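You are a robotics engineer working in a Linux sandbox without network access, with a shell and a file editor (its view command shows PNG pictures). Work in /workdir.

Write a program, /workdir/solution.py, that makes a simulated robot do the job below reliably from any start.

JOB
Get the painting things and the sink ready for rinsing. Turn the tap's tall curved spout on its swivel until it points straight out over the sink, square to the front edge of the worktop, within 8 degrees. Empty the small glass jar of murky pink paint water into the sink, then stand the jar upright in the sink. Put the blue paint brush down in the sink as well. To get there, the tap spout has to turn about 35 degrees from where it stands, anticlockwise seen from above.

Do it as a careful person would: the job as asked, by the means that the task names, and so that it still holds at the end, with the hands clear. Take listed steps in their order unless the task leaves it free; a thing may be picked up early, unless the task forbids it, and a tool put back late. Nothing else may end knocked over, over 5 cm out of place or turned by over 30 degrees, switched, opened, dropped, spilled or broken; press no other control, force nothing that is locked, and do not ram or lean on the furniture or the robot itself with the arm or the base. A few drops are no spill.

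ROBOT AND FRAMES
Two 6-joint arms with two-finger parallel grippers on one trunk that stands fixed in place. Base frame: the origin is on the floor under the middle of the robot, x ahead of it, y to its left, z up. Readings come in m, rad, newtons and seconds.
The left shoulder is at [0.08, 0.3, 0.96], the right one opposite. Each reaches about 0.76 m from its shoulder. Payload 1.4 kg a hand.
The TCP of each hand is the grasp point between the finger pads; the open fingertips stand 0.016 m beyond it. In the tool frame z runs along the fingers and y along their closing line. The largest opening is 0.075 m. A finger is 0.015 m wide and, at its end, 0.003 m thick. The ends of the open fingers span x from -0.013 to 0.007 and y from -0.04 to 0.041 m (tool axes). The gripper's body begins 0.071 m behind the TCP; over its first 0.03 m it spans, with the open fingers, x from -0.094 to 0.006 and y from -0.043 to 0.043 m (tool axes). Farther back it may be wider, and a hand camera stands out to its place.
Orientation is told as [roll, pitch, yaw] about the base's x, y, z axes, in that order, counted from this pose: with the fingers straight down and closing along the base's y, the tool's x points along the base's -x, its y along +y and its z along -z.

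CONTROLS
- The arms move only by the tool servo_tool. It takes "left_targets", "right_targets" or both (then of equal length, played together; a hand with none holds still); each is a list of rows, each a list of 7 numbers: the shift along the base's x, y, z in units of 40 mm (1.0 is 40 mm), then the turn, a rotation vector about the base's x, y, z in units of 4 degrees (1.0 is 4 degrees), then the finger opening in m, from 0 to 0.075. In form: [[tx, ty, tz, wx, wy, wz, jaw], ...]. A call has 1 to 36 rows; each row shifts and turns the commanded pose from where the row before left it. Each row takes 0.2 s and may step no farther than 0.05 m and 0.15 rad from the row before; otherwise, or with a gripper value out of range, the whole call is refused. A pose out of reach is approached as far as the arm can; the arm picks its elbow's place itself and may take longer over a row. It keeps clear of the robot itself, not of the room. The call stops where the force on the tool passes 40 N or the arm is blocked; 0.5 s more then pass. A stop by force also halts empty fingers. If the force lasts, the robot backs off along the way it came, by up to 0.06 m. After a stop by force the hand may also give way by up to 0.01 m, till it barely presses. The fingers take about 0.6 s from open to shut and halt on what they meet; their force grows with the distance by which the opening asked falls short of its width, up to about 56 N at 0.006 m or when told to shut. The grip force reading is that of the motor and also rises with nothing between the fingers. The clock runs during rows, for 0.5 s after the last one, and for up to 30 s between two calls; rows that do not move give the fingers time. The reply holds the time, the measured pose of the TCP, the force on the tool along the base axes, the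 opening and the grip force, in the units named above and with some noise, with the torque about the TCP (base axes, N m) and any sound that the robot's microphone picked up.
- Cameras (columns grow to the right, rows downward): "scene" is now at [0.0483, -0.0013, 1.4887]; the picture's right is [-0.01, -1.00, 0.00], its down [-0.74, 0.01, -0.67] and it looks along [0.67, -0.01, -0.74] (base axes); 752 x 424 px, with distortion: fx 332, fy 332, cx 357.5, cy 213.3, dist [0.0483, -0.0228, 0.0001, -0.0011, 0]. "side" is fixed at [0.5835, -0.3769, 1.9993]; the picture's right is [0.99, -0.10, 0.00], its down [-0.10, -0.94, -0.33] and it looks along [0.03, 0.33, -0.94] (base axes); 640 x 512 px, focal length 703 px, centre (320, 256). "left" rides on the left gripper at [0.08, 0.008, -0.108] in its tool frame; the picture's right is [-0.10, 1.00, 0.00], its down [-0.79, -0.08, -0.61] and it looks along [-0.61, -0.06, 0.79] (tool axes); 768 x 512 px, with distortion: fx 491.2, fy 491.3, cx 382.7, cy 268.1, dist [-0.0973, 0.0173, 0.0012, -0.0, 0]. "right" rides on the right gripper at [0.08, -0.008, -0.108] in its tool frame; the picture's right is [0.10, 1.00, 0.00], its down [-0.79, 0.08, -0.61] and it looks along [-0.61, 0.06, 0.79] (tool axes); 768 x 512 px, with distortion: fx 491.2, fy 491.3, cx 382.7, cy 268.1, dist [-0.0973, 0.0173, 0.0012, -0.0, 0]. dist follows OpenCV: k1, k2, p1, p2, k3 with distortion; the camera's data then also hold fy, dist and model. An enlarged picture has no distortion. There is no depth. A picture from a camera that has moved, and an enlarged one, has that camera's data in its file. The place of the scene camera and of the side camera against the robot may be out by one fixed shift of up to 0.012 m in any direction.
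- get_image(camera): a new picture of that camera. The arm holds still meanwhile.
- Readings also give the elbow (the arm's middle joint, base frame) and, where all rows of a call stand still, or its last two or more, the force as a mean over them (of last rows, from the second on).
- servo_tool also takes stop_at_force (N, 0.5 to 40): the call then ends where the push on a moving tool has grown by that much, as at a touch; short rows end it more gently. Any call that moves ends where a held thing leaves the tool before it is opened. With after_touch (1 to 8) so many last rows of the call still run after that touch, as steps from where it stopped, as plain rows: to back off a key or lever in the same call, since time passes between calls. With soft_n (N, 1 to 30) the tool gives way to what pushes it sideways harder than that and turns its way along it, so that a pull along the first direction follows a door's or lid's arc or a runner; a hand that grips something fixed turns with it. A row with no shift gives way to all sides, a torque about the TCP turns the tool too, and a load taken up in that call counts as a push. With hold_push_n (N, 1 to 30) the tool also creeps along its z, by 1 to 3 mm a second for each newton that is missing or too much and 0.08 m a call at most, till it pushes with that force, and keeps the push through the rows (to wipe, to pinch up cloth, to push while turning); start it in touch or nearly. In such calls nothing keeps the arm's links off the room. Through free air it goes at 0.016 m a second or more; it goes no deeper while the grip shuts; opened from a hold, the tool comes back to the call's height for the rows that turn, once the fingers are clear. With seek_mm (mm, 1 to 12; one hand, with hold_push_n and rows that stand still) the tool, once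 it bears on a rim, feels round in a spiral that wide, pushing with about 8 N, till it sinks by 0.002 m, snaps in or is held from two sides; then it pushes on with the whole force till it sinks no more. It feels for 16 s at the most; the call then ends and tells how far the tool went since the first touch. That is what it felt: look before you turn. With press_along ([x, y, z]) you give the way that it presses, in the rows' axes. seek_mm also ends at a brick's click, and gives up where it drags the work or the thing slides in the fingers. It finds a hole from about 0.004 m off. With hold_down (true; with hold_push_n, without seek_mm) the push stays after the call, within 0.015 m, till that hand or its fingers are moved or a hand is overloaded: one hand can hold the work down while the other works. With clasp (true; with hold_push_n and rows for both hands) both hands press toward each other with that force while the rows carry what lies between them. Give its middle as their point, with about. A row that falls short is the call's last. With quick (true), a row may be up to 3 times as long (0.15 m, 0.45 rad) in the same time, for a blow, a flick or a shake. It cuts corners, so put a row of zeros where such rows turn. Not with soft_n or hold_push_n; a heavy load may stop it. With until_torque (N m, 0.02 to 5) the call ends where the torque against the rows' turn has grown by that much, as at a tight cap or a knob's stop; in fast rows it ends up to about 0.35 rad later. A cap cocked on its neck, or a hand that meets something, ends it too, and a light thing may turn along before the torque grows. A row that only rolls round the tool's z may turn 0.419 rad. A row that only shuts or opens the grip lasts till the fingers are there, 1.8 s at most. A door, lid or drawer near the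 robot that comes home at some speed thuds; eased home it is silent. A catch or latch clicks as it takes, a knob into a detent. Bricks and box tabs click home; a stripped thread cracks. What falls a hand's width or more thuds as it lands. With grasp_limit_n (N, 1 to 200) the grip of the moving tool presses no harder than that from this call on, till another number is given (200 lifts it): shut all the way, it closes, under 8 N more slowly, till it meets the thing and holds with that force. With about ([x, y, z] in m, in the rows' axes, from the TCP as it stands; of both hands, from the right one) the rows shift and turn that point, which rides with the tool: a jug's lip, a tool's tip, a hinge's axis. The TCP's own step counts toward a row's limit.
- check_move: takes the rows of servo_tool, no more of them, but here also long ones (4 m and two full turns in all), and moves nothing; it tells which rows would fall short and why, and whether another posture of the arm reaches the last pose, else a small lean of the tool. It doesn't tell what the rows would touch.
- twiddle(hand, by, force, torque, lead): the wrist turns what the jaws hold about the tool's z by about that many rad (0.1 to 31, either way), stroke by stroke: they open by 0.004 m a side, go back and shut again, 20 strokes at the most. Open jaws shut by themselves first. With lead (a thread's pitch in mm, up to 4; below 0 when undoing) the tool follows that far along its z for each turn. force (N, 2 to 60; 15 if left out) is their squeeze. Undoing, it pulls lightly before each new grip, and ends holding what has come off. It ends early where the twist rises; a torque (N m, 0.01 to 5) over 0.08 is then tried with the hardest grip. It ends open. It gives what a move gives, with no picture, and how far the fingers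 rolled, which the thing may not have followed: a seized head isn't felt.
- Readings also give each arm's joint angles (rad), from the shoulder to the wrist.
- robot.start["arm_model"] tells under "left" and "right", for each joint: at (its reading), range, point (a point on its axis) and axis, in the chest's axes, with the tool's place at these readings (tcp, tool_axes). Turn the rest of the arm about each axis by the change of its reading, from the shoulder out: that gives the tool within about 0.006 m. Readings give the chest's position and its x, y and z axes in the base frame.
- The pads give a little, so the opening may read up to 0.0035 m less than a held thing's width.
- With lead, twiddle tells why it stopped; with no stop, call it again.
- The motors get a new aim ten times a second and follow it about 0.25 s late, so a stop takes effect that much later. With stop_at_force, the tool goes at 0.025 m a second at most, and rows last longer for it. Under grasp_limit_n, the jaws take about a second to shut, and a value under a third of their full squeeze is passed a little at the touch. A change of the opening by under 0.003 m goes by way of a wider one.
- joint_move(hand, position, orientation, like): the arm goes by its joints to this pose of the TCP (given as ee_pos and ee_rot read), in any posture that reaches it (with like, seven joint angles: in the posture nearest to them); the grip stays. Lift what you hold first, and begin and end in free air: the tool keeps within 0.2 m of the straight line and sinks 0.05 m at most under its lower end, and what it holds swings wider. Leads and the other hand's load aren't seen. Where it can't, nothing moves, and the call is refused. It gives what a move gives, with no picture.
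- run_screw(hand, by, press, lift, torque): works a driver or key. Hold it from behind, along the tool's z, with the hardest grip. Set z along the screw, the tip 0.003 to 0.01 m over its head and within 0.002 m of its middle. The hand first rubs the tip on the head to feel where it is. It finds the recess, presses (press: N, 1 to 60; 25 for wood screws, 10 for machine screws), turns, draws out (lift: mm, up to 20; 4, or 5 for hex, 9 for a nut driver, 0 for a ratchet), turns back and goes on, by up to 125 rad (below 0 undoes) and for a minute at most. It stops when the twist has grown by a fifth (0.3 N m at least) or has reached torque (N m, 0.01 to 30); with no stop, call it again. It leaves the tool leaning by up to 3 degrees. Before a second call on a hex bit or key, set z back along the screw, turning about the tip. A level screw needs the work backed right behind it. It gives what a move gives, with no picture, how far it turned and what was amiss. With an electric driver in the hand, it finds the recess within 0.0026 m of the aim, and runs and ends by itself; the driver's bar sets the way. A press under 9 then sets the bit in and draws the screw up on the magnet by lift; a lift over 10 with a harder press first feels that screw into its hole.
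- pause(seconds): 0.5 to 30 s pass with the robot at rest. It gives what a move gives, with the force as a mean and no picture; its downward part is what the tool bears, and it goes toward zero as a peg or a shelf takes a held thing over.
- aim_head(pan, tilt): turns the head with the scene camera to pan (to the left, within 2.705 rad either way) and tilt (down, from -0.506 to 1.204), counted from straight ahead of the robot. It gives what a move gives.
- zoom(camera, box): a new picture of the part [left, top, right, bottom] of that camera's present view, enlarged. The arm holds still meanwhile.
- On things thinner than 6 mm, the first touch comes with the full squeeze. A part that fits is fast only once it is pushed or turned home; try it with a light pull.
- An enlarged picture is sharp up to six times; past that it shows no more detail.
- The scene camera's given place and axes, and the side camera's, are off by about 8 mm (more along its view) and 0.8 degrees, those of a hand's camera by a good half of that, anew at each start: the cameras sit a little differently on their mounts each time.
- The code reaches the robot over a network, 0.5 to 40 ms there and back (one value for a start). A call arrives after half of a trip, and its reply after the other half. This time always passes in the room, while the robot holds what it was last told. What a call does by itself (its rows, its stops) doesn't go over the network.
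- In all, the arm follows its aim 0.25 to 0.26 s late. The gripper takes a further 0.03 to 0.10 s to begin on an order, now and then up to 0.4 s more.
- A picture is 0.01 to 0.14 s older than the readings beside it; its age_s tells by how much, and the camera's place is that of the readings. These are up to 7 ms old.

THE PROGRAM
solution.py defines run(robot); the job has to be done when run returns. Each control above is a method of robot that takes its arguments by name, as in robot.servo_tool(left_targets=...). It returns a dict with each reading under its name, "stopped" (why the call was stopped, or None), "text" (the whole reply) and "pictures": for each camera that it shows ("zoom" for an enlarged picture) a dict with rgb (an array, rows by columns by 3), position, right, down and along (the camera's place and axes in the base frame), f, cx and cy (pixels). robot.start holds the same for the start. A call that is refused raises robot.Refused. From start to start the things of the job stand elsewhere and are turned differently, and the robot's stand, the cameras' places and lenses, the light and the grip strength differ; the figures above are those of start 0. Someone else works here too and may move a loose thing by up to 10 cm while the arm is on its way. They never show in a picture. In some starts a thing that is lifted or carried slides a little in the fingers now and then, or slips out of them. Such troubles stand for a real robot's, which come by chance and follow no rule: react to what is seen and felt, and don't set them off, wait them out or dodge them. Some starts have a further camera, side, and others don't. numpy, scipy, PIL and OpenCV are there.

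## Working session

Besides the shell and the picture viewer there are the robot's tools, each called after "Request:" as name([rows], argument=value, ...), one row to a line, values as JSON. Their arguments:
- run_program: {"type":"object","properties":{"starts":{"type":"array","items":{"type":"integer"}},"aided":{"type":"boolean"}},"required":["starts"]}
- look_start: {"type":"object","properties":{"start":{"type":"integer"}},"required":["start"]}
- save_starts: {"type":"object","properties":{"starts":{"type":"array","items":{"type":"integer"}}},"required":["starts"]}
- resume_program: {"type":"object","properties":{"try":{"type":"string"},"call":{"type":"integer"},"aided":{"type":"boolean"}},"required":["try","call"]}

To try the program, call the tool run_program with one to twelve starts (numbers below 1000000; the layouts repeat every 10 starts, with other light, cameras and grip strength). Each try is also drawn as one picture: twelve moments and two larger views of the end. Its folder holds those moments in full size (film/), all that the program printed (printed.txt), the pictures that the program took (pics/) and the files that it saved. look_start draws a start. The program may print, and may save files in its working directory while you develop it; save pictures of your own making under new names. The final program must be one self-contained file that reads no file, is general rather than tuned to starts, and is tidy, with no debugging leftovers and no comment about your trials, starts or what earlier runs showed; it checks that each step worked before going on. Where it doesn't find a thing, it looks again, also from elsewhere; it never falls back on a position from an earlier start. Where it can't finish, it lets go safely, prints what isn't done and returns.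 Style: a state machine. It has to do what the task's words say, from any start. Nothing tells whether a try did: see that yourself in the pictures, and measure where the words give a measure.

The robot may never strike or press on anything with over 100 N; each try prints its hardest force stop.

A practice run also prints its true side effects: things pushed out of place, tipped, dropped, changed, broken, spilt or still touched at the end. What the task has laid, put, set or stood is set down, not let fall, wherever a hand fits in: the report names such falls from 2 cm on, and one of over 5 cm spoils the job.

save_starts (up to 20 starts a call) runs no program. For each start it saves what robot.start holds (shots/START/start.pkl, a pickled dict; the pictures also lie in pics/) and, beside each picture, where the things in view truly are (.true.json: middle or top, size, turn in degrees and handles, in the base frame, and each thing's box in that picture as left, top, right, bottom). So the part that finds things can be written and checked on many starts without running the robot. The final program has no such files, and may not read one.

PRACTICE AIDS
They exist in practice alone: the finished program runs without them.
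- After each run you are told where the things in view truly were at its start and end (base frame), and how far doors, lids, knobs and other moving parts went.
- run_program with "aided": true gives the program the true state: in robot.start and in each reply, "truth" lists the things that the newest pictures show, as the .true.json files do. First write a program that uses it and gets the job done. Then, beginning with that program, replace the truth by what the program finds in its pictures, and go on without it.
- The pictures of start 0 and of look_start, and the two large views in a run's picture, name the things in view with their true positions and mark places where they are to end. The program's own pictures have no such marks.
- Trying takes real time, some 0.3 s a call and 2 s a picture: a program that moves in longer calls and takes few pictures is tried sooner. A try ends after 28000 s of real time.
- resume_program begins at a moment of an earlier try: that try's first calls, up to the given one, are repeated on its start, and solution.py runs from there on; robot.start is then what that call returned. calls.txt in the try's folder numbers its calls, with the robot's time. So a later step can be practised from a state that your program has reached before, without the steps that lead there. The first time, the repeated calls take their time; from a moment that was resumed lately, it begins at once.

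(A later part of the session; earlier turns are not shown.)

```bash
cd /workdir; ls; wc -l src/*.py; cat src/a_geometry.py src/b_cameras.py
```

```text
brief.sh
build.sh
dev
dump.py
mont.py
pics
runs
shots
show.sh
solution.py
src
src_009
start0
v
  128 src/a_geometry.py
  192 src/b_cameras.py
  175 src/c_finding.py
  119 src/d_model.py
  243 src/e_robot.py
  187 src/f_plans.py
  277 src/g_job.py
 1321 total
"""Get the painting things and the sink ready for rinsing.

The job is a state machine (class Job): turn the spout, empty the jar, stand it in the sink and lay
the brush beside it. The sink is found first, and the head camera and both arms are then calibrated
against its edges. All places are in the sink's frame: the origin is on the floor under the middle
of the bowl, x runs toward the wall, y to the left and z up. Units are m, rad and N.
"""

import copy
import itertools
from collections import Counter
from dataclasses import dataclass, replace
from enum import Enum, auto

import cv2
import numpy as np
from scipy import ndimage
from scipy.optimize import least_squares
from scipy.spatial.transform import Rotation, Slerp

# The worktop and the sink.
WORKTOP_Z, DECK_Z, FLOOR_Z = 0.91, 0.913, 0.74
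WORKTOP_FRONT, WORKTOP_BACK = -0.3165, 0.308
DECK_FRONT, DECK_BACK, DECK_SIDE = -0.2255, 0.2865, 0.271
BOWL_TOP, BOWL_FLOOR = np.array([0.187, 0.232]), np.array([0.165, 0.21])
DRAIN, DRAIN_RADIUS, DRAIN_SEAL_RADIUS = np.array([0.03, 0.0, FLOOR_Z]), 0.046, 0.031

# The tap.
TAP = np.array([0.235, 0.0, 0.0])
BEND_RADIUS, BEND_Z, NOZZLE_Z, TUBE_RADIUS = 0.095, 1.166, 1.115, 0.012

# The jar and the brush.
JAR_HEIGHT, JAR_RADIUS, RIM_RADIUS, NECK_WIDTH = 0.095, 0.041, 0.0324, 0.067
FULL_WEIGHT, EMPTY_WEIGHT = 3.4, 1.7
BRUSH_LENGTH, HANDLE_LENGTH, HANDLE_RADIUS = 0.18, 0.127, 0.004

# The robot.
OPEN, FINGERTIP, FINGER_EDGE, TRUNK_RADIUS = 0.075, 0.016, 0.006, 0.12
FINGERS_DOWN = np.diag([-1.0, 1.0, -1.0])

# How the things are handled.
STRAIGHT = np.radians(4)        # the spout is straight within this angle
NECK_GRIP = 0.004               # the jar is gripped so far under its rim
CARRY_Z = 1.033                 # the height of that grip on the way to the sink
POUR_TILT = np.radians(125)     # at this tilt the jar's shoulder runs dry as well
BRUSH_GAP = 0.028               # the fingers go round the brush with this opening

UP = np.array([0.0, 0.0, 1.0])
ALL_WAYS = Rotation.create_group("I").apply([0.8, 0.48, 0.36])


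# ---------------------------------------------------------------------------------------------
# Geometry
# ---------------------------------------------------------------------------------------------

def length(v):
    return np.linalg.norm(v, axis=-1)


def unit(v):
    return np.asarray(v, float) / (length(v)[..., None] + 1e-12)


def times(amounts, vectors):
    return np.asarray(amounts, float)[..., None] * vectors


def turn(vector):
    return Rotation.from_rotvec(np.reshape(vector, (-1, 3))).as_matrix().reshape(*np.shape(vector), 3)


def turn_vector(matrix):
    return Rotation.from_matrix(np.reshape(matrix, (-1, 3, 3))).as_rotvec().reshape(np.shape(matrix)[:-1])


def apply(matrices, vectors):
    return np.einsum("...ij,...j->...i", matrices, vectors)


def heading(angle):
    return np.stack([np.cos(angle), np.sin(angle), np.zeros_like(angle)], -1)


def bearing(v):
    return np.arctan2(v[..., 1], v[..., 0])


def combinations(*choices):
    """One array for each list of choices, together holding every combination."""
    return [axis.ravel() for axis in np.meshgrid(*choices, indexing="ij")]


def tool_axes(yaw, lean, bank=0.0):
    """Fingers down, then leant forward, then banked sideways, then turned to face along yaw."""
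    return turn(times(yaw, UP)) @ turn(times(bank, [1, 0, 0])) @ turn(times(lean, [0, -1, 0])) @ FINGERS_DOWN


def inside_bowl(points, half, corner=0.045):
    """How far points lie within a rounded rectangle about the bowl's middle; negative outside."""
    over = np.abs(points[..., :2]) - half + corner
    return corner - length(np.maximum(over, 0)) - np.minimum(over.max(-1), 0)


def balls_at(points, radius):
    return np.column_stack([points, np.broadcast_to(radius, len(points))])


def spout_line(angle):
    """The middle line of the spout from its foot to its outlet; angle 0 is straight out."""
    bend = np.linspace(0, np.pi, 19)
    out = BEND_RADIUS * np.r_[0, 1 - np.cos(bend), 2]
    height = np.r_[1.0, BEND_Z + BEND_RADIUS * np.sin(bend), NOZZLE_Z + TUBE_RADIUS]
    return TAP - np.outer(out, heading(angle)) + np.outer(height, UP)


def evolve(score, guesses, rounds, rng):
    """Improve a crowd of guesses by differential evolution, and return it with the best first."""
    guesses = guesses.copy()
    values = score(guesses)
    for _ in range(rounds):
        leaders = guesses[rng.choice(np.argsort(-values)[:len(values) // 5], len(values))]
        trials = guesses + 0.5 * (leaders - guesses + rng.permutation(guesses) - rng.permutation(guesses))
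        trial_values = score(trials)
        better = trial_values > values
        guesses[better], values[better] = trials[better], trial_values[better]
    return guesses[np.argsort(-values)]


# ---------------------------------------------------------------------------------------------
# Cameras and their calibration
# ---------------------------------------------------------------------------------------------

class View:
    """A picture and the camera that took it."""

    def __init__(self, picture):
        self.rgb = np.asarray(picture["rgb"])
        self.position = np.array(picture["position"], float)
        self.axes = turn(turn_vector(np.array([picture[k] for k in ("right", "down", "along")]).T))
        self.focal = np.array([picture["f"], picture.get("fy", picture["f"])], float)
        self.centre = np.array([picture["cx"], picture["cy"]], float)
        self.dist = np.array(picture.get("dist", np.zeros(5)), float)

    def placed(self, position, axes):
        other = copy.copy(self)
        other.position, other.axes = position, axes
        return other

    def nudged(self, error):
        return self.placed(self.position + error[:3], turn(error[3:]) @ self.axes)

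    def project(self, points):
        local = (np.asarray(points, float) - self.position) @ self.axes
        depth = np.maximum(local[..., 2], 1e-3)
        x, y = local[..., 0] / depth, local[..., 1] / depth
        k1, k2, p1, p2, k3 = self.dist
        r2 = np.minimum(x * x + y * y, 2.5)
        gain = 1 + r2 * (k1 + r2 * (k2 + r2 * k3))
        u = x * gain + 2 * p1 * x * y + p2 * (r2 + 2 * x * x)
        v = y * gain + 2 * p2 * x * y + p1 * (r2 + 2 * y * y)
        return np.clip(np.stack([u, v], -1) * self.focal + self.centre, -2e4, 2e4)

    def on_level(self, pixels, height):
        """Where the rays of these pixels meet a level plane."""
        flat = (np.reshape(pixels, (-1, 1, 2)) - self.centre) / self.focal
        flat = cv2.undistortPoints(flat, np.eye(3), self.dist).reshape(-1, 2)
        rays = np.column_stack([flat, np.ones(len(flat))]) @ self.axes.T
        return self.position + rays * (height - self.position[2]) / np.minimum(rays[:, 2:], -1e-3)

    def scale(self, point):
        """Pixels for each metre at a point."""
        return self.focal[0] / max((point - self.position) @ self.axes[:, 2], 0.02)

    def shows(self, points, margin=10):
        pixels = self.project(points)
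        ahead = (points - self.position) @ self.axes[:, 2] > 0.02
        return ahead & ((pixels > margin) & (pixels < np.array(self.rgb.shape[1::-1]) - margin)).all(-1)

    def covered(self, balls):
        """The pixels that some balls, rows of x, y, z and radius, hide."""
        mask = np.zeros(self.rgb.shape[:2], np.uint8)
        for ball in balls[self.shows(balls[:, :3], -200)]:
            skin = self.project(ball[:3] + ball[3] * ALL_WAYS)
            cv2.fillConvexPoly(mask, cv2.convexHull(np.int32(skin * 8)), 1, shift=3)
        return mask > 0

    def logs(self, blur=0.7):
        return cv2.GaussianBlur(np.log(self.rgb.astype(np.float32) + 10), (0, 0), blur)

    def whiteness(self, blur=0.7):
        return self.logs(blur) @ np.float32([0.15, 0.25, 0.6])


def sample(image, pixels):
    """The image's values at the pixels; not a number outside it."""
    return ndimage.map_coordinates(image, [pixels[..., 1], pixels[..., 0]], order=1, cval=np.nan)


class Outline:
    """Straight edges of a known thing, each running so that its brighter side is on the left."""

    def __init__(self, edges):
        self.points = np.vstack([np.linspace(a, b, n + 2)[1:-1] for a, b, n in edges])
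        self.along = np.vstack([np.tile(unit(np.subtract(b, a)), (n, 1)) for a, b, n in edges])
        self.edge = np.repeat(np.arange(len(edges)), [n for _, _, n in edges])

    def in_view(self, view):
        pixels = view.project(self.points)
        return pixels, unit(view.project(self.points + 1e-3 * self.along) - pixels)[:, ::-1] * [1, -1]

    def trace(self, view, image, reach):
        """Seek each edge point across its edge: the pixels, their normals, and which were found."""
        pixels, normals = self.in_view(view)
        offsets = np.arange(-reach - 1, reach + 1.01, 0.25)
        profile = sample(image, pixels[:, None] + offsets[:, None] * normals[:, None])
        rise, offsets = np.nan_to_num(profile[:, 8:] - profile[:, :-8]), offsets[4:-4]
        best = (np.sqrt(np.maximum(rise, 0)) * (1 - 0.4 * (offsets / reach) ** 2)).argmax(1)
        found = (rise[np.arange(len(best)), best] > 0.05) & np.isfinite(profile).all(1)
        return pixels + offsets[best, None] * normals, normals, found


def sink_outline():
    def rectangle(front, back, side, z, corner, n):
        return [((front + corner, side, z), (back - corner, side, z), n),
                ((back, side - corner, z), (back, corner - side, z), n // 2),
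                ((back - corner, -side, z), (front + corner, -side, z), n),
                ((front, corner - side, z), (front, side - corner, z), n)]

    seal = DRAIN + DRAIN_SEAL_RADIUS * heading(np.linspace(2 * np.pi, 0, 21))
    return Outline([((WORKTOP_FRONT, 0.7, WORKTOP_Z), (WORKTOP_FRONT, -0.7, WORKTOP_Z), 80),
                    ((WORKTOP_BACK, -0.8, WORKTOP_Z), (WORKTOP_BACK, 0.8, WORKTOP_Z), 60),
                    *rectangle(DECK_FRONT, DECK_BACK, DECK_SIDE, WORKTOP_Z, 0.015, 36),
                    *rectangle(-BOWL_TOP[0], *BOWL_TOP, WORKTOP_Z + 0.001, 0.045, 16),
                    *[(a, b, 1) for a, b in zip(seal, seal[1:])]])


def finger_corners(side, gap):
    """The corners of a finger's silhouette in its hand's camera, in tool axes."""
    corners = np.array([(0.006, 0.0228, -0.0473), (0.006, 0.0076, -0.0107), (0.006, 0.0029, 0.016),
                        (0.006, 0.0, 0.016), (-0.0071, 0.0, 0.016), (-0.0504, 0.002, -0.035)])
    return (corners + [0, gap / 2, 0]) * [1, side, 1]


def finger_outline(gap):
    edges = []
    for side in (1, -1):
        corners = finger_corners(side, gap)
        edges += [(*(b, a)[::side], n) for a, b, n in zip(corners, corners[1:], (14, 12, 2, 5, 14))]
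    return Outline(edges)


def finger_mask(view, gap):
    """The pixels of a hand camera, placed in tool axes, that its own gripper hides."""
    mask = np.zeros(view.rgb.shape[:2], np.uint8)
    parts = [np.vstack([finger_corners(side, gap), (0.007, side * (gap / 2 + 0.034), -0.06)]) for side in (1, -1)]
    for part in parts + [list(itertools.product((-0.05, 0.007), (-0.07, 0.07), (-0.058, -0.075)))]:
        cv2.fillConvexPoly(mask, cv2.convexHull(np.int32(view.project(part))), 1)
    return cv2.dilate(mask, np.ones((25, 25), np.uint8)) > 0


SINK_OUTLINE = sink_outline()


def match_outline(view, image, outline, doubt):
    """Search widely for the shift and turn of the camera that lay the outline on the image."""
    rng = np.random.default_rng(0)
    root = np.linalg.cholesky(doubt + 1e-10 * np.eye(6))
    pixels, normals = outline.in_view(view)
    near = (np.abs(pixels - view.centre) < view.centre + 120).all(1)
    points, normals = outline.points[near] - view.position, normals[near]
    known = np.isfinite(image)

    def scorer(width):
        soft = (cv2.GaussianBlur(np.nan_to_num(image), (0, 0), width / 2)
                / (cv2.GaussianBlur(known.astype(np.float32), (0, 0), width / 2) + 1e-6))
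        soft[~known] = np.nan

        def score(guesses):
            errors = guesses @ root.T
            at = view.project((points - errors[:, None, :3]) @ turn(errors[:, 3:]) + view.position)
            contrast = np.nan_to_num(sample(soft, at + width * normals) - sample(soft, at - width * normals))
            return np.tanh(contrast / 0.2).sum(1) - 0.4 * (guesses ** 2).sum(1)
        return score

    guesses = rng.standard_normal((2000, 6))
    for width, rounds, keep in ((14, 0, 250), (12, 6, 200), (7, 10, 120), (4, 12, 80), (2.5, 8, 1)):
        guesses = evolve(scorer(width), guesses, rounds, rng)[:keep]
    return root @ guesses[0]


def calibrate(place, image, outline, error, doubt):
    """Fit the errors of a camera's place to an outline in its image.

    place(error) gives the view, and doubt is the covariance of the errors so far. Returns the new
    errors, their covariance, and the share of the outline in view that lies on edges of the image.
    """
    view = place(error)
    others = [place(error + 1e-5 * step) for step in np.eye(len(error))]
    effect = np.array([np.r_[other.position - view.position, turn_vector(other.axes @ view.axes.T)]
                       for other in others]).T / 1e-5
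    view_doubt = effect @ doubt @ effect.T
    fitted = error + doubt @ effect.T @ np.linalg.solve(view_doubt, match_outline(view, image, outline, view_doubt))
    weights = np.linalg.inv(np.linalg.cholesky(doubt))

    def misses(guess, seen, normals, found):
        return ((place(guess).project(outline.points) - seen) * normals).sum(1)[found]

    def cost(guess, reach, traced):
        miss = misses(guess, *traced)
        return np.r_[0.5 * miss / np.sqrt(1 + (2.5 * miss / reach) ** 2), weights @ (guess - error)]

    for reach in (8, 5, 3, 2):
        traced = outline.trace(place(fitted), image, reach)
        fit = least_squares(cost, fitted, x_scale=0.01, max_nfev=8, args=(reach, traced))
        fitted = fit.x
    in_view = np.isfinite(sample(image, place(fitted).project(outline.points))).sum()
    share = (np.abs(misses(fitted, *traced)) < 1.3).sum() / max(in_view, 80)
    return fitted, np.linalg.inv(fit.jac.T @ fit.jac), share
```

```bash
cd /workdir; cat src/c_finding.py src/d_model.py
```

```text
# ---------------------------------------------------------------------------------------------
# Finding the things
# ---------------------------------------------------------------------------------------------

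@dataclass(eq=False)
class Jar:
    rim: np.ndarray
    axis: np.ndarray
    full: bool = False

    @property
    def in_sink(self):
        return self.rim[2] < WORKTOP_Z

    def balls(self):
        return balls_at(self.rim - np.outer([0.034, 0.07], self.axis), 0.047)

    def post(self):
        return (*self.rim, JAR_RADIUS)


@dataclass(eq=False)
class Brush:
    middle: np.ndarray
    direction: float

    @property
    def in_sink(self):
        return self.middle[2] < (WORKTOP_Z + FLOOR_Z) / 2

    def balls(self):
        along = np.linspace(-BRUSH_LENGTH / 2, BRUSH_LENGTH / 2, 16)
        return balls_at(self.middle + np.outer(along, heading(self.direction)), 0.012)


def blobs(mask, least):
    """The pixels of each patch of a mask that has at least so many, the largest first."""
    _, labels, stats, _ = cv2.connectedComponentsWithStats(mask.astype(np.uint8))
    sizes = stats[1:, cv2.CC_STAT_AREA]
    return [np.argwhere(labels == k + 1)[:, ::-1] for k in np.argsort(-sizes) if sizes[k] >= least]


def tint(view, channel, against):
    """How much one colour outweighs another, counted from the picture's bright parts."""
    logs = view.logs(1.0)
    excess, darkest = logs[..., channel] - logs[..., against], logs.min(-1)
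    return excess - np.median(excess[darkest >= np.percentile(darkest, 85)])


def busyness(view, blur=1.0):
    return np.hypot(*np.gradient(view.logs(blur).mean(-1)))


def on_worktop(points, margin=0.0):
    x, y = points[..., 0], points[..., 1]
    return (x > WORKTOP_FRONT + margin) & (x < WORKTOP_BACK - margin) & (np.abs(y) < 0.95)


def resting_level(view, pixel, height):
    """The level of the surface under what a pixel shows at some height over it, or None."""
    if inside_bowl(view.on_level(pixel, DECK_Z + height)[0], BOWL_TOP) > 0:
        return FLOOR_Z
    point = view.on_level(pixel, WORKTOP_Z + height)[0]
    if not on_worktop(point):
        return None
    return DECK_Z if point[0] > DECK_FRONT and abs(point[1]) < DECK_SIDE else WORKTOP_Z


def find_spout(view):
    """The spout's angle, from its glinting shape before the plain wall; None if it does not show."""
    width = 2 * TUBE_RADIUS * view.scale(TAP + [-BEND_RADIUS, 0, BEND_Z])
    grey = cv2.GaussianBlur(view.rgb[..., 1], (0, 0), 1.0)
    wall = cv2.medianBlur(grey, 2 * int(3 * width) + 1)
    odd = np.abs(np.log((grey + 10.0) / (wall + 10.0))) + 4 * busyness(view)
    votes = np.tanh((odd - 0.15) / 0.08)

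    def shape(angle):
        line = np.int32(8 * view.project(spout_line(angle)))
        return cv2.polylines(np.zeros_like(grey), [line], False, 1, int(round(width)), shift=3) > 0

    best = max(np.radians(np.arange(-75, 75, 0.5)), key=lambda angle: votes[shape(angle)].sum())
    return best if votes[shape(best)].mean() > 0.5 else None


def find_water(view):
    """About where the rim is of a jar with pink water in it, or None."""
    pink = ndimage.binary_opening(tint(view, 0, 1) > 0.2, iterations=2)
    for pixels in blobs(pink, 40):
        level = resting_level(view, pixels.mean(0), 0.028)
        if level is not None:
            water = view.on_level(pixels.mean(0), level + 0.028)[0]
            if 0.035 < np.sqrt(len(pixels)) / view.scale(water) < 0.12:
                return np.r_[water[:2], level + JAR_HEIGHT]
    return None


def rim_scorer(view, near, blur):
    """A function that tells how well the jar's dark rim shows round given middles."""
    scale = view.scale(near)
    image, width = view.logs(max(blur * scale, 0.6))[..., 0], max((0.0015 + 2 * blur) * scale, 2)
    circle = RIM_RADIUS * heading(np.linspace(0, 2 * np.pi, 40, endpoint=False))

    def score(rims):
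        pixels = view.project(rims[:, None] + circle)
        across = width * unit(np.roll(pixels, 1, 1) - np.roll(pixels, -1, 1))[..., ::-1] * [1, -1]
        dip = np.minimum(sample(image, pixels + across), sample(image, pixels - across)) - sample(image, pixels)
        return np.tanh(np.maximum(np.nan_to_num(dip), -0.02) / 0.15).mean(1)
    return score


def fit_rim(view, guess, spread, least=0.45):
    """The middle of an upright jar's rim, sought so far along x, y and z round the guess, or None."""
    rng = np.random.default_rng(0)
    rims = guess + spread * rng.uniform(-1, 1, (int(3000 + 1e6 * spread[0] * spread[1]), 3))
    for blur, rounds, keep in ((0.001, 0, 300), (0.0006, 8, 150), (0.0003, 20, 1)):
        score = rim_scorer(view, guess, blur)
        rims = evolve(score, rims, rounds, rng)[:keep]
    return rims[0] if score(rims)[0] > least else None


def find_jar(view, zoom, last):
    """The upright jar, sought over pink water, round where it last was and in the bowl, or None."""
    water = find_water(view)
    areas = [(water, 0.025), (last and last.rim, 0.1), ((FLOOR_Z + JAR_HEIGHT) * UP, 0.17)]
    for guess, spread in areas:
        if guess is not None and view.shows(guess):
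            rim = fit_rim(zoom(guess, spread + 0.07), guess, (spread, spread, 0))
            if rim is not None:
                return Jar(rim, UP, full=water is not None and length(rim - water) < JAR_RADIUS)
    return None


def find_brush(view):
    """The brush, known by its thin blue handle with the black ferrule at one end, or None."""
    blue, light = tint(view, 2, 0), view.logs()[..., 2]
    for pixels in itertools.chain.from_iterable(blobs(blue > least, 20) for least in (0.2, 0.1, 0.4)):
        level = resting_level(view, pixels.mean(0), HANDLE_RADIUS)
        if level is None:
            continue
        points = view.on_level(pixels, level + HANDLE_RADIUS)
        centre = points.mean(0)
        ways = np.linalg.svd(points - centre, full_matrices=False)[2]
        along, across, _ = ways @ (points - centre).T
        if not 0.5 < np.ptp(along) / HANDLE_LENGTH < 1.25 or across.std() > 0.006:
            continue
        ends = [(centre + along.max() * ways[0], ways[0]), (centre + along.min() * ways[0], -ways[0])]
        beyond = [np.median(sample(light, view.project(end + np.outer([0.008, 0.012, 0.016, 0.02], way))))
                  for end, way in ends]
        around = centre + 0.07 * ALL_WAYS * [1, 1, 0]
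        if abs(beyond[0] - beyond[1]) > 0.2 and np.mean(sample(blue, view.project(around)) > 0.3) < 0.25:
            end, way = ends[int(np.argmin(beyond))]
            middle = end - (HANDLE_LENGTH - BRUSH_LENGTH / 2) * way
            return Brush(np.r_[middle[:2], level], bearing(way))
    return None


def find_clutter(view, known):
    """Posts (x, y, top, radius) round whatever stands on the worktop besides the known balls."""
    height, width = view.rgb.shape[:2]
    ground = view.on_level(np.mgrid[:height, :width][::-1].reshape(2, -1).T, WORKTOP_Z).reshape(height, width, 3)
    deck = (ground[..., 0] > DECK_FRONT - 0.025) & (np.abs(ground[..., 1]) < DECK_SIDE + 0.025)
    hidden = ndimage.binary_dilation(view.covered(known), iterations=12)
    edges = (busyness(view, 1.3) > 0.025) & on_worktop(ground, 0.03) & ~deck & ~hidden
    x, y = combinations(np.arange(WORKTOP_FRONT, WORKTOP_BACK, 0.01), np.arange(-1, 1, 0.01))
    columns = np.column_stack([x, y, 0 * x + WORKTOP_Z])[:, None] + np.outer(np.arange(0, 0.25, 0.02), UP)
    posts = []
    for pixels in blobs(ndimage.binary_dilation(edges, iterations=4), 400):
        shape = cv2.fillConvexPoly(np.zeros((height, width)), cv2.convexHull(np.int32(pixels)), 1)
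        tall = 0.02 * np.cumprod(sample(shape, view.project(columns)) > 0.5, axis=1).sum(1)
        if tall.max() > 0.05:
            middle, radius = cv2.minEnclosingCircle(np.float32(columns[tall > 0.05, 0, :2]))
            posts.append((*middle, WORKTOP_Z + tall.max(), radius))
    return posts


# ---------------------------------------------------------------------------------------------
# Models of the arm and of the room
# ---------------------------------------------------------------------------------------------

def palm_balls(gap):
    """Balls, in tool axes, that cover the gripper and its camera up to the roots of the fingers."""
    middle = [(0.08, 0, -0.118, 0.026), (0.04, 0, -0.122, 0.012), (-0.044, 0, -0.105, 0.033)]
    half = np.array([(-0.011, gap / 2 + 0.016, -0.058, 0.018), (-0.05, gap / 2 + 0.016, -0.06, 0.018),
                     (-0.02, 0.022, -0.078, 0.022), (-0.072, 0.022, -0.078, 0.024)])
    return np.vstack([middle, half, half * [1, -1, 1, 1]])


def hand_balls(gap):
    finger = np.array([(-0.002, gap / 2 + 0.002, 0.009, 0.008), (-0.014, gap / 2 + 0.005, -0.022, 0.018)])
    return np.vstack([palm_balls(gap), finger, finger * [1, -1, 1, 1]])


class Kinematics:
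    """Forward and closed-form inverse kinematics of one arm, in the base frame, from the robot's own model."""

    LEAST_BEND = 0.15
    STIFFNESS = np.array([80, 80, 80, 10, 10, 10])

    def __init__(self, model, chest):
        used = [i for i, axis in enumerate(model["axis"]) if np.any(axis)]
        self.at = np.array(model["at"])[used]
        self.low, self.high = np.array(model["range"])[used].T
        self.points = np.array(model["point"])[used] + chest
        self.axes = unit(np.array(model["axis"])[used])
        self.tcp = np.array(model["tcp"]) + chest
        self.tool = turn(turn_vector(np.array(model["tool_axes"]).T))
        self.base, self.shoulder, elbow, wrist, yoke, flange = self.points
        hub = flange + self.axes[5] * ((yoke - flange) @ self.axes[5])
        self.upper, self.fore, self.link = length(np.diff([self.shoulder, elbow, wrist, hub], axis=0))
        self.hub = self.tool.T @ (hub - self.tcp)
        fingers = self.tool[:, 2]
        self.signs = np.sign([self.axes[0][2], 1, 1, 1,
                              self.axes[4] @ np.cross(fingers, self.axes[1]), self.axes[5] @ fingers])
        self.zero = self.at - self.signs * self._angles(self.tcp, self.tool)
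        self.low[2] = self.zero[2] + self.LEAST_BEND
        self.link_balls = {1: balls_at(np.linspace(self.shoulder, elbow, 4)[2:], [0.04, 0.055]),
                           2: balls_at(np.linspace(elbow, wrist, 6)[1:], [0.036] * 4 + [0.046]),
                           3: balls_at([hub, hub + 1.4 * (yoke - hub)], 0.04)}

    def _angles(self, position, axes):
        hub = position + axes @ self.hub
        swing = bearing(hub - self.base)
        out, side, fingers = heading(swing), heading(swing + np.pi / 2), axes[..., 2]
        pitch = (np.arctan2((fingers * out).sum(-1), fingers[..., 2]) + np.pi / 4) % (2 * np.pi) - np.pi / 4
        yaw = np.arcsin(np.clip((fingers * side).sum(-1), -1, 1))
        roll = np.arctan2((axes[..., 0] * side).sum(-1), (axes[..., 1] * side).sum(-1))
        far = length((hub - self.base)[..., :2]) - length((self.shoulder - self.base)[:2]) - self.link * np.sin(pitch)
        high = hub[..., 2] - self.shoulder[2] - self.link * np.cos(pitch)
        cosine = (far ** 2 + high ** 2 - self.upper ** 2 - self.fore ** 2) / (2 * self.upper * self.fore)
        bend = np.arccos(np.clip(cosine, -1, 1))
        lift = np.arctan2(far, high) - np.arctan2(self.fore * np.sin(bend), self.upper + self.fore * np.cos(bend))
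        return np.stack([swing, lift, bend, pitch - lift - bend, yaw, roll], -1)

    def inverse(self, position, axes):
        return self.zero + self.signs * self._angles(position, axes)

    def slack(self, joints):
        """How far the joints are from their nearest end; a stretched elbow counts as one."""
        return np.minimum(joints - self.low, self.high - joints).min(-1)

    def _links(self, joints):
        turned, shifted = np.eye(3), np.zeros(3)
        for k, (point, axis) in enumerate(zip(self.points, self.axes)):
            step = turn((joints[..., k, None] - self.at[k]) * axis)
            turned, shifted = turned @ step, shifted + apply(turned, point - step @ point)
            yield turned, shifted

    def forward(self, joints):
        *_, (turned, shifted) = self._links(joints)
        return turned @ self.tcp + shifted, turned @ self.tool

    def sag(self, joints):
        """How far each joint gives way for each newton that hangs on the TCP."""
        heights = self.forward(joints[..., None, :] + 1e-4 * np.eye(7, 6))[0][..., 2]
        return (heights[..., :6] - heights[..., 6:]) / 1e-4 / self.STIFFNESS

    def balls(self, joints, hand):
        """The middles and radii of balls that cover the arm, with those of the hand given in tool axes."""
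        parts = {**self.link_balls, 5: balls_at(self.tcp + hand[:, :3] @ self.tool.T, hand[:, 3])}
        middles = [parts[k][:, :3] @ np.swapaxes(turned, -1, -2) + shifted[..., None, :]
                   for k, (turned, shifted) in enumerate(self._links(joints)) if k in parts]
        return np.concatenate(middles, -2), np.vstack(list(parts.values()))[:, 3]


@dataclass(eq=False)
class Room:
    """What the arms must keep clear of. A post is an upright cylinder: x, y, top and radius."""

    spout: float
    posts: list
    jar: Jar = None

    TAP_POSTS = [(TAP[0], 0, BEND_Z, TUBE_RADIUS), (TAP[0], -0.025, 1.07, 0.05)]

    def without_jar(self):
        return replace(self, jar=None)

    def distance(self, points):
        def corner(a, b):
            return np.where((a > 0) & (b > 0), np.hypot(a, b), np.maximum(a, b))

        x, y, z = np.moveaxis(points, -1, 0)
        taper = np.clip((DECK_Z - z) / (DECK_Z - FLOOR_Z), 0, 1) * (BOWL_TOP - BOWL_FLOOR)[0]
        furniture = corner(np.maximum(inside_bowl(points, BOWL_TOP) - taper, WORKTOP_FRONT - x), z - DECK_Z)
        out = (TAP - points) @ heading(self.spout) - BEND_RADIUS
        off_tube = np.where(z > BEND_Z, np.hypot(out, z - BEND_Z) - BEND_RADIUS,
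                            np.hypot(out - BEND_RADIUS, np.maximum(NOZZLE_Z + TUBE_RADIUS - z, 0)))
        spout = np.hypot(off_tube, (TAP - points) @ heading(self.spout + np.pi / 2)) - TUBE_RADIUS
        distances = [furniture, spout, z - FLOOR_Z, WORKTOP_BACK - x]
        posts = self.TAP_POSTS + self.posts + ([self.jar.post()] if self.jar else [])
        distances += [corner(np.hypot(x - a, y - b) - radius, z - top) for a, b, top, radius in posts]
        return np.min(distances, axis=0)
```

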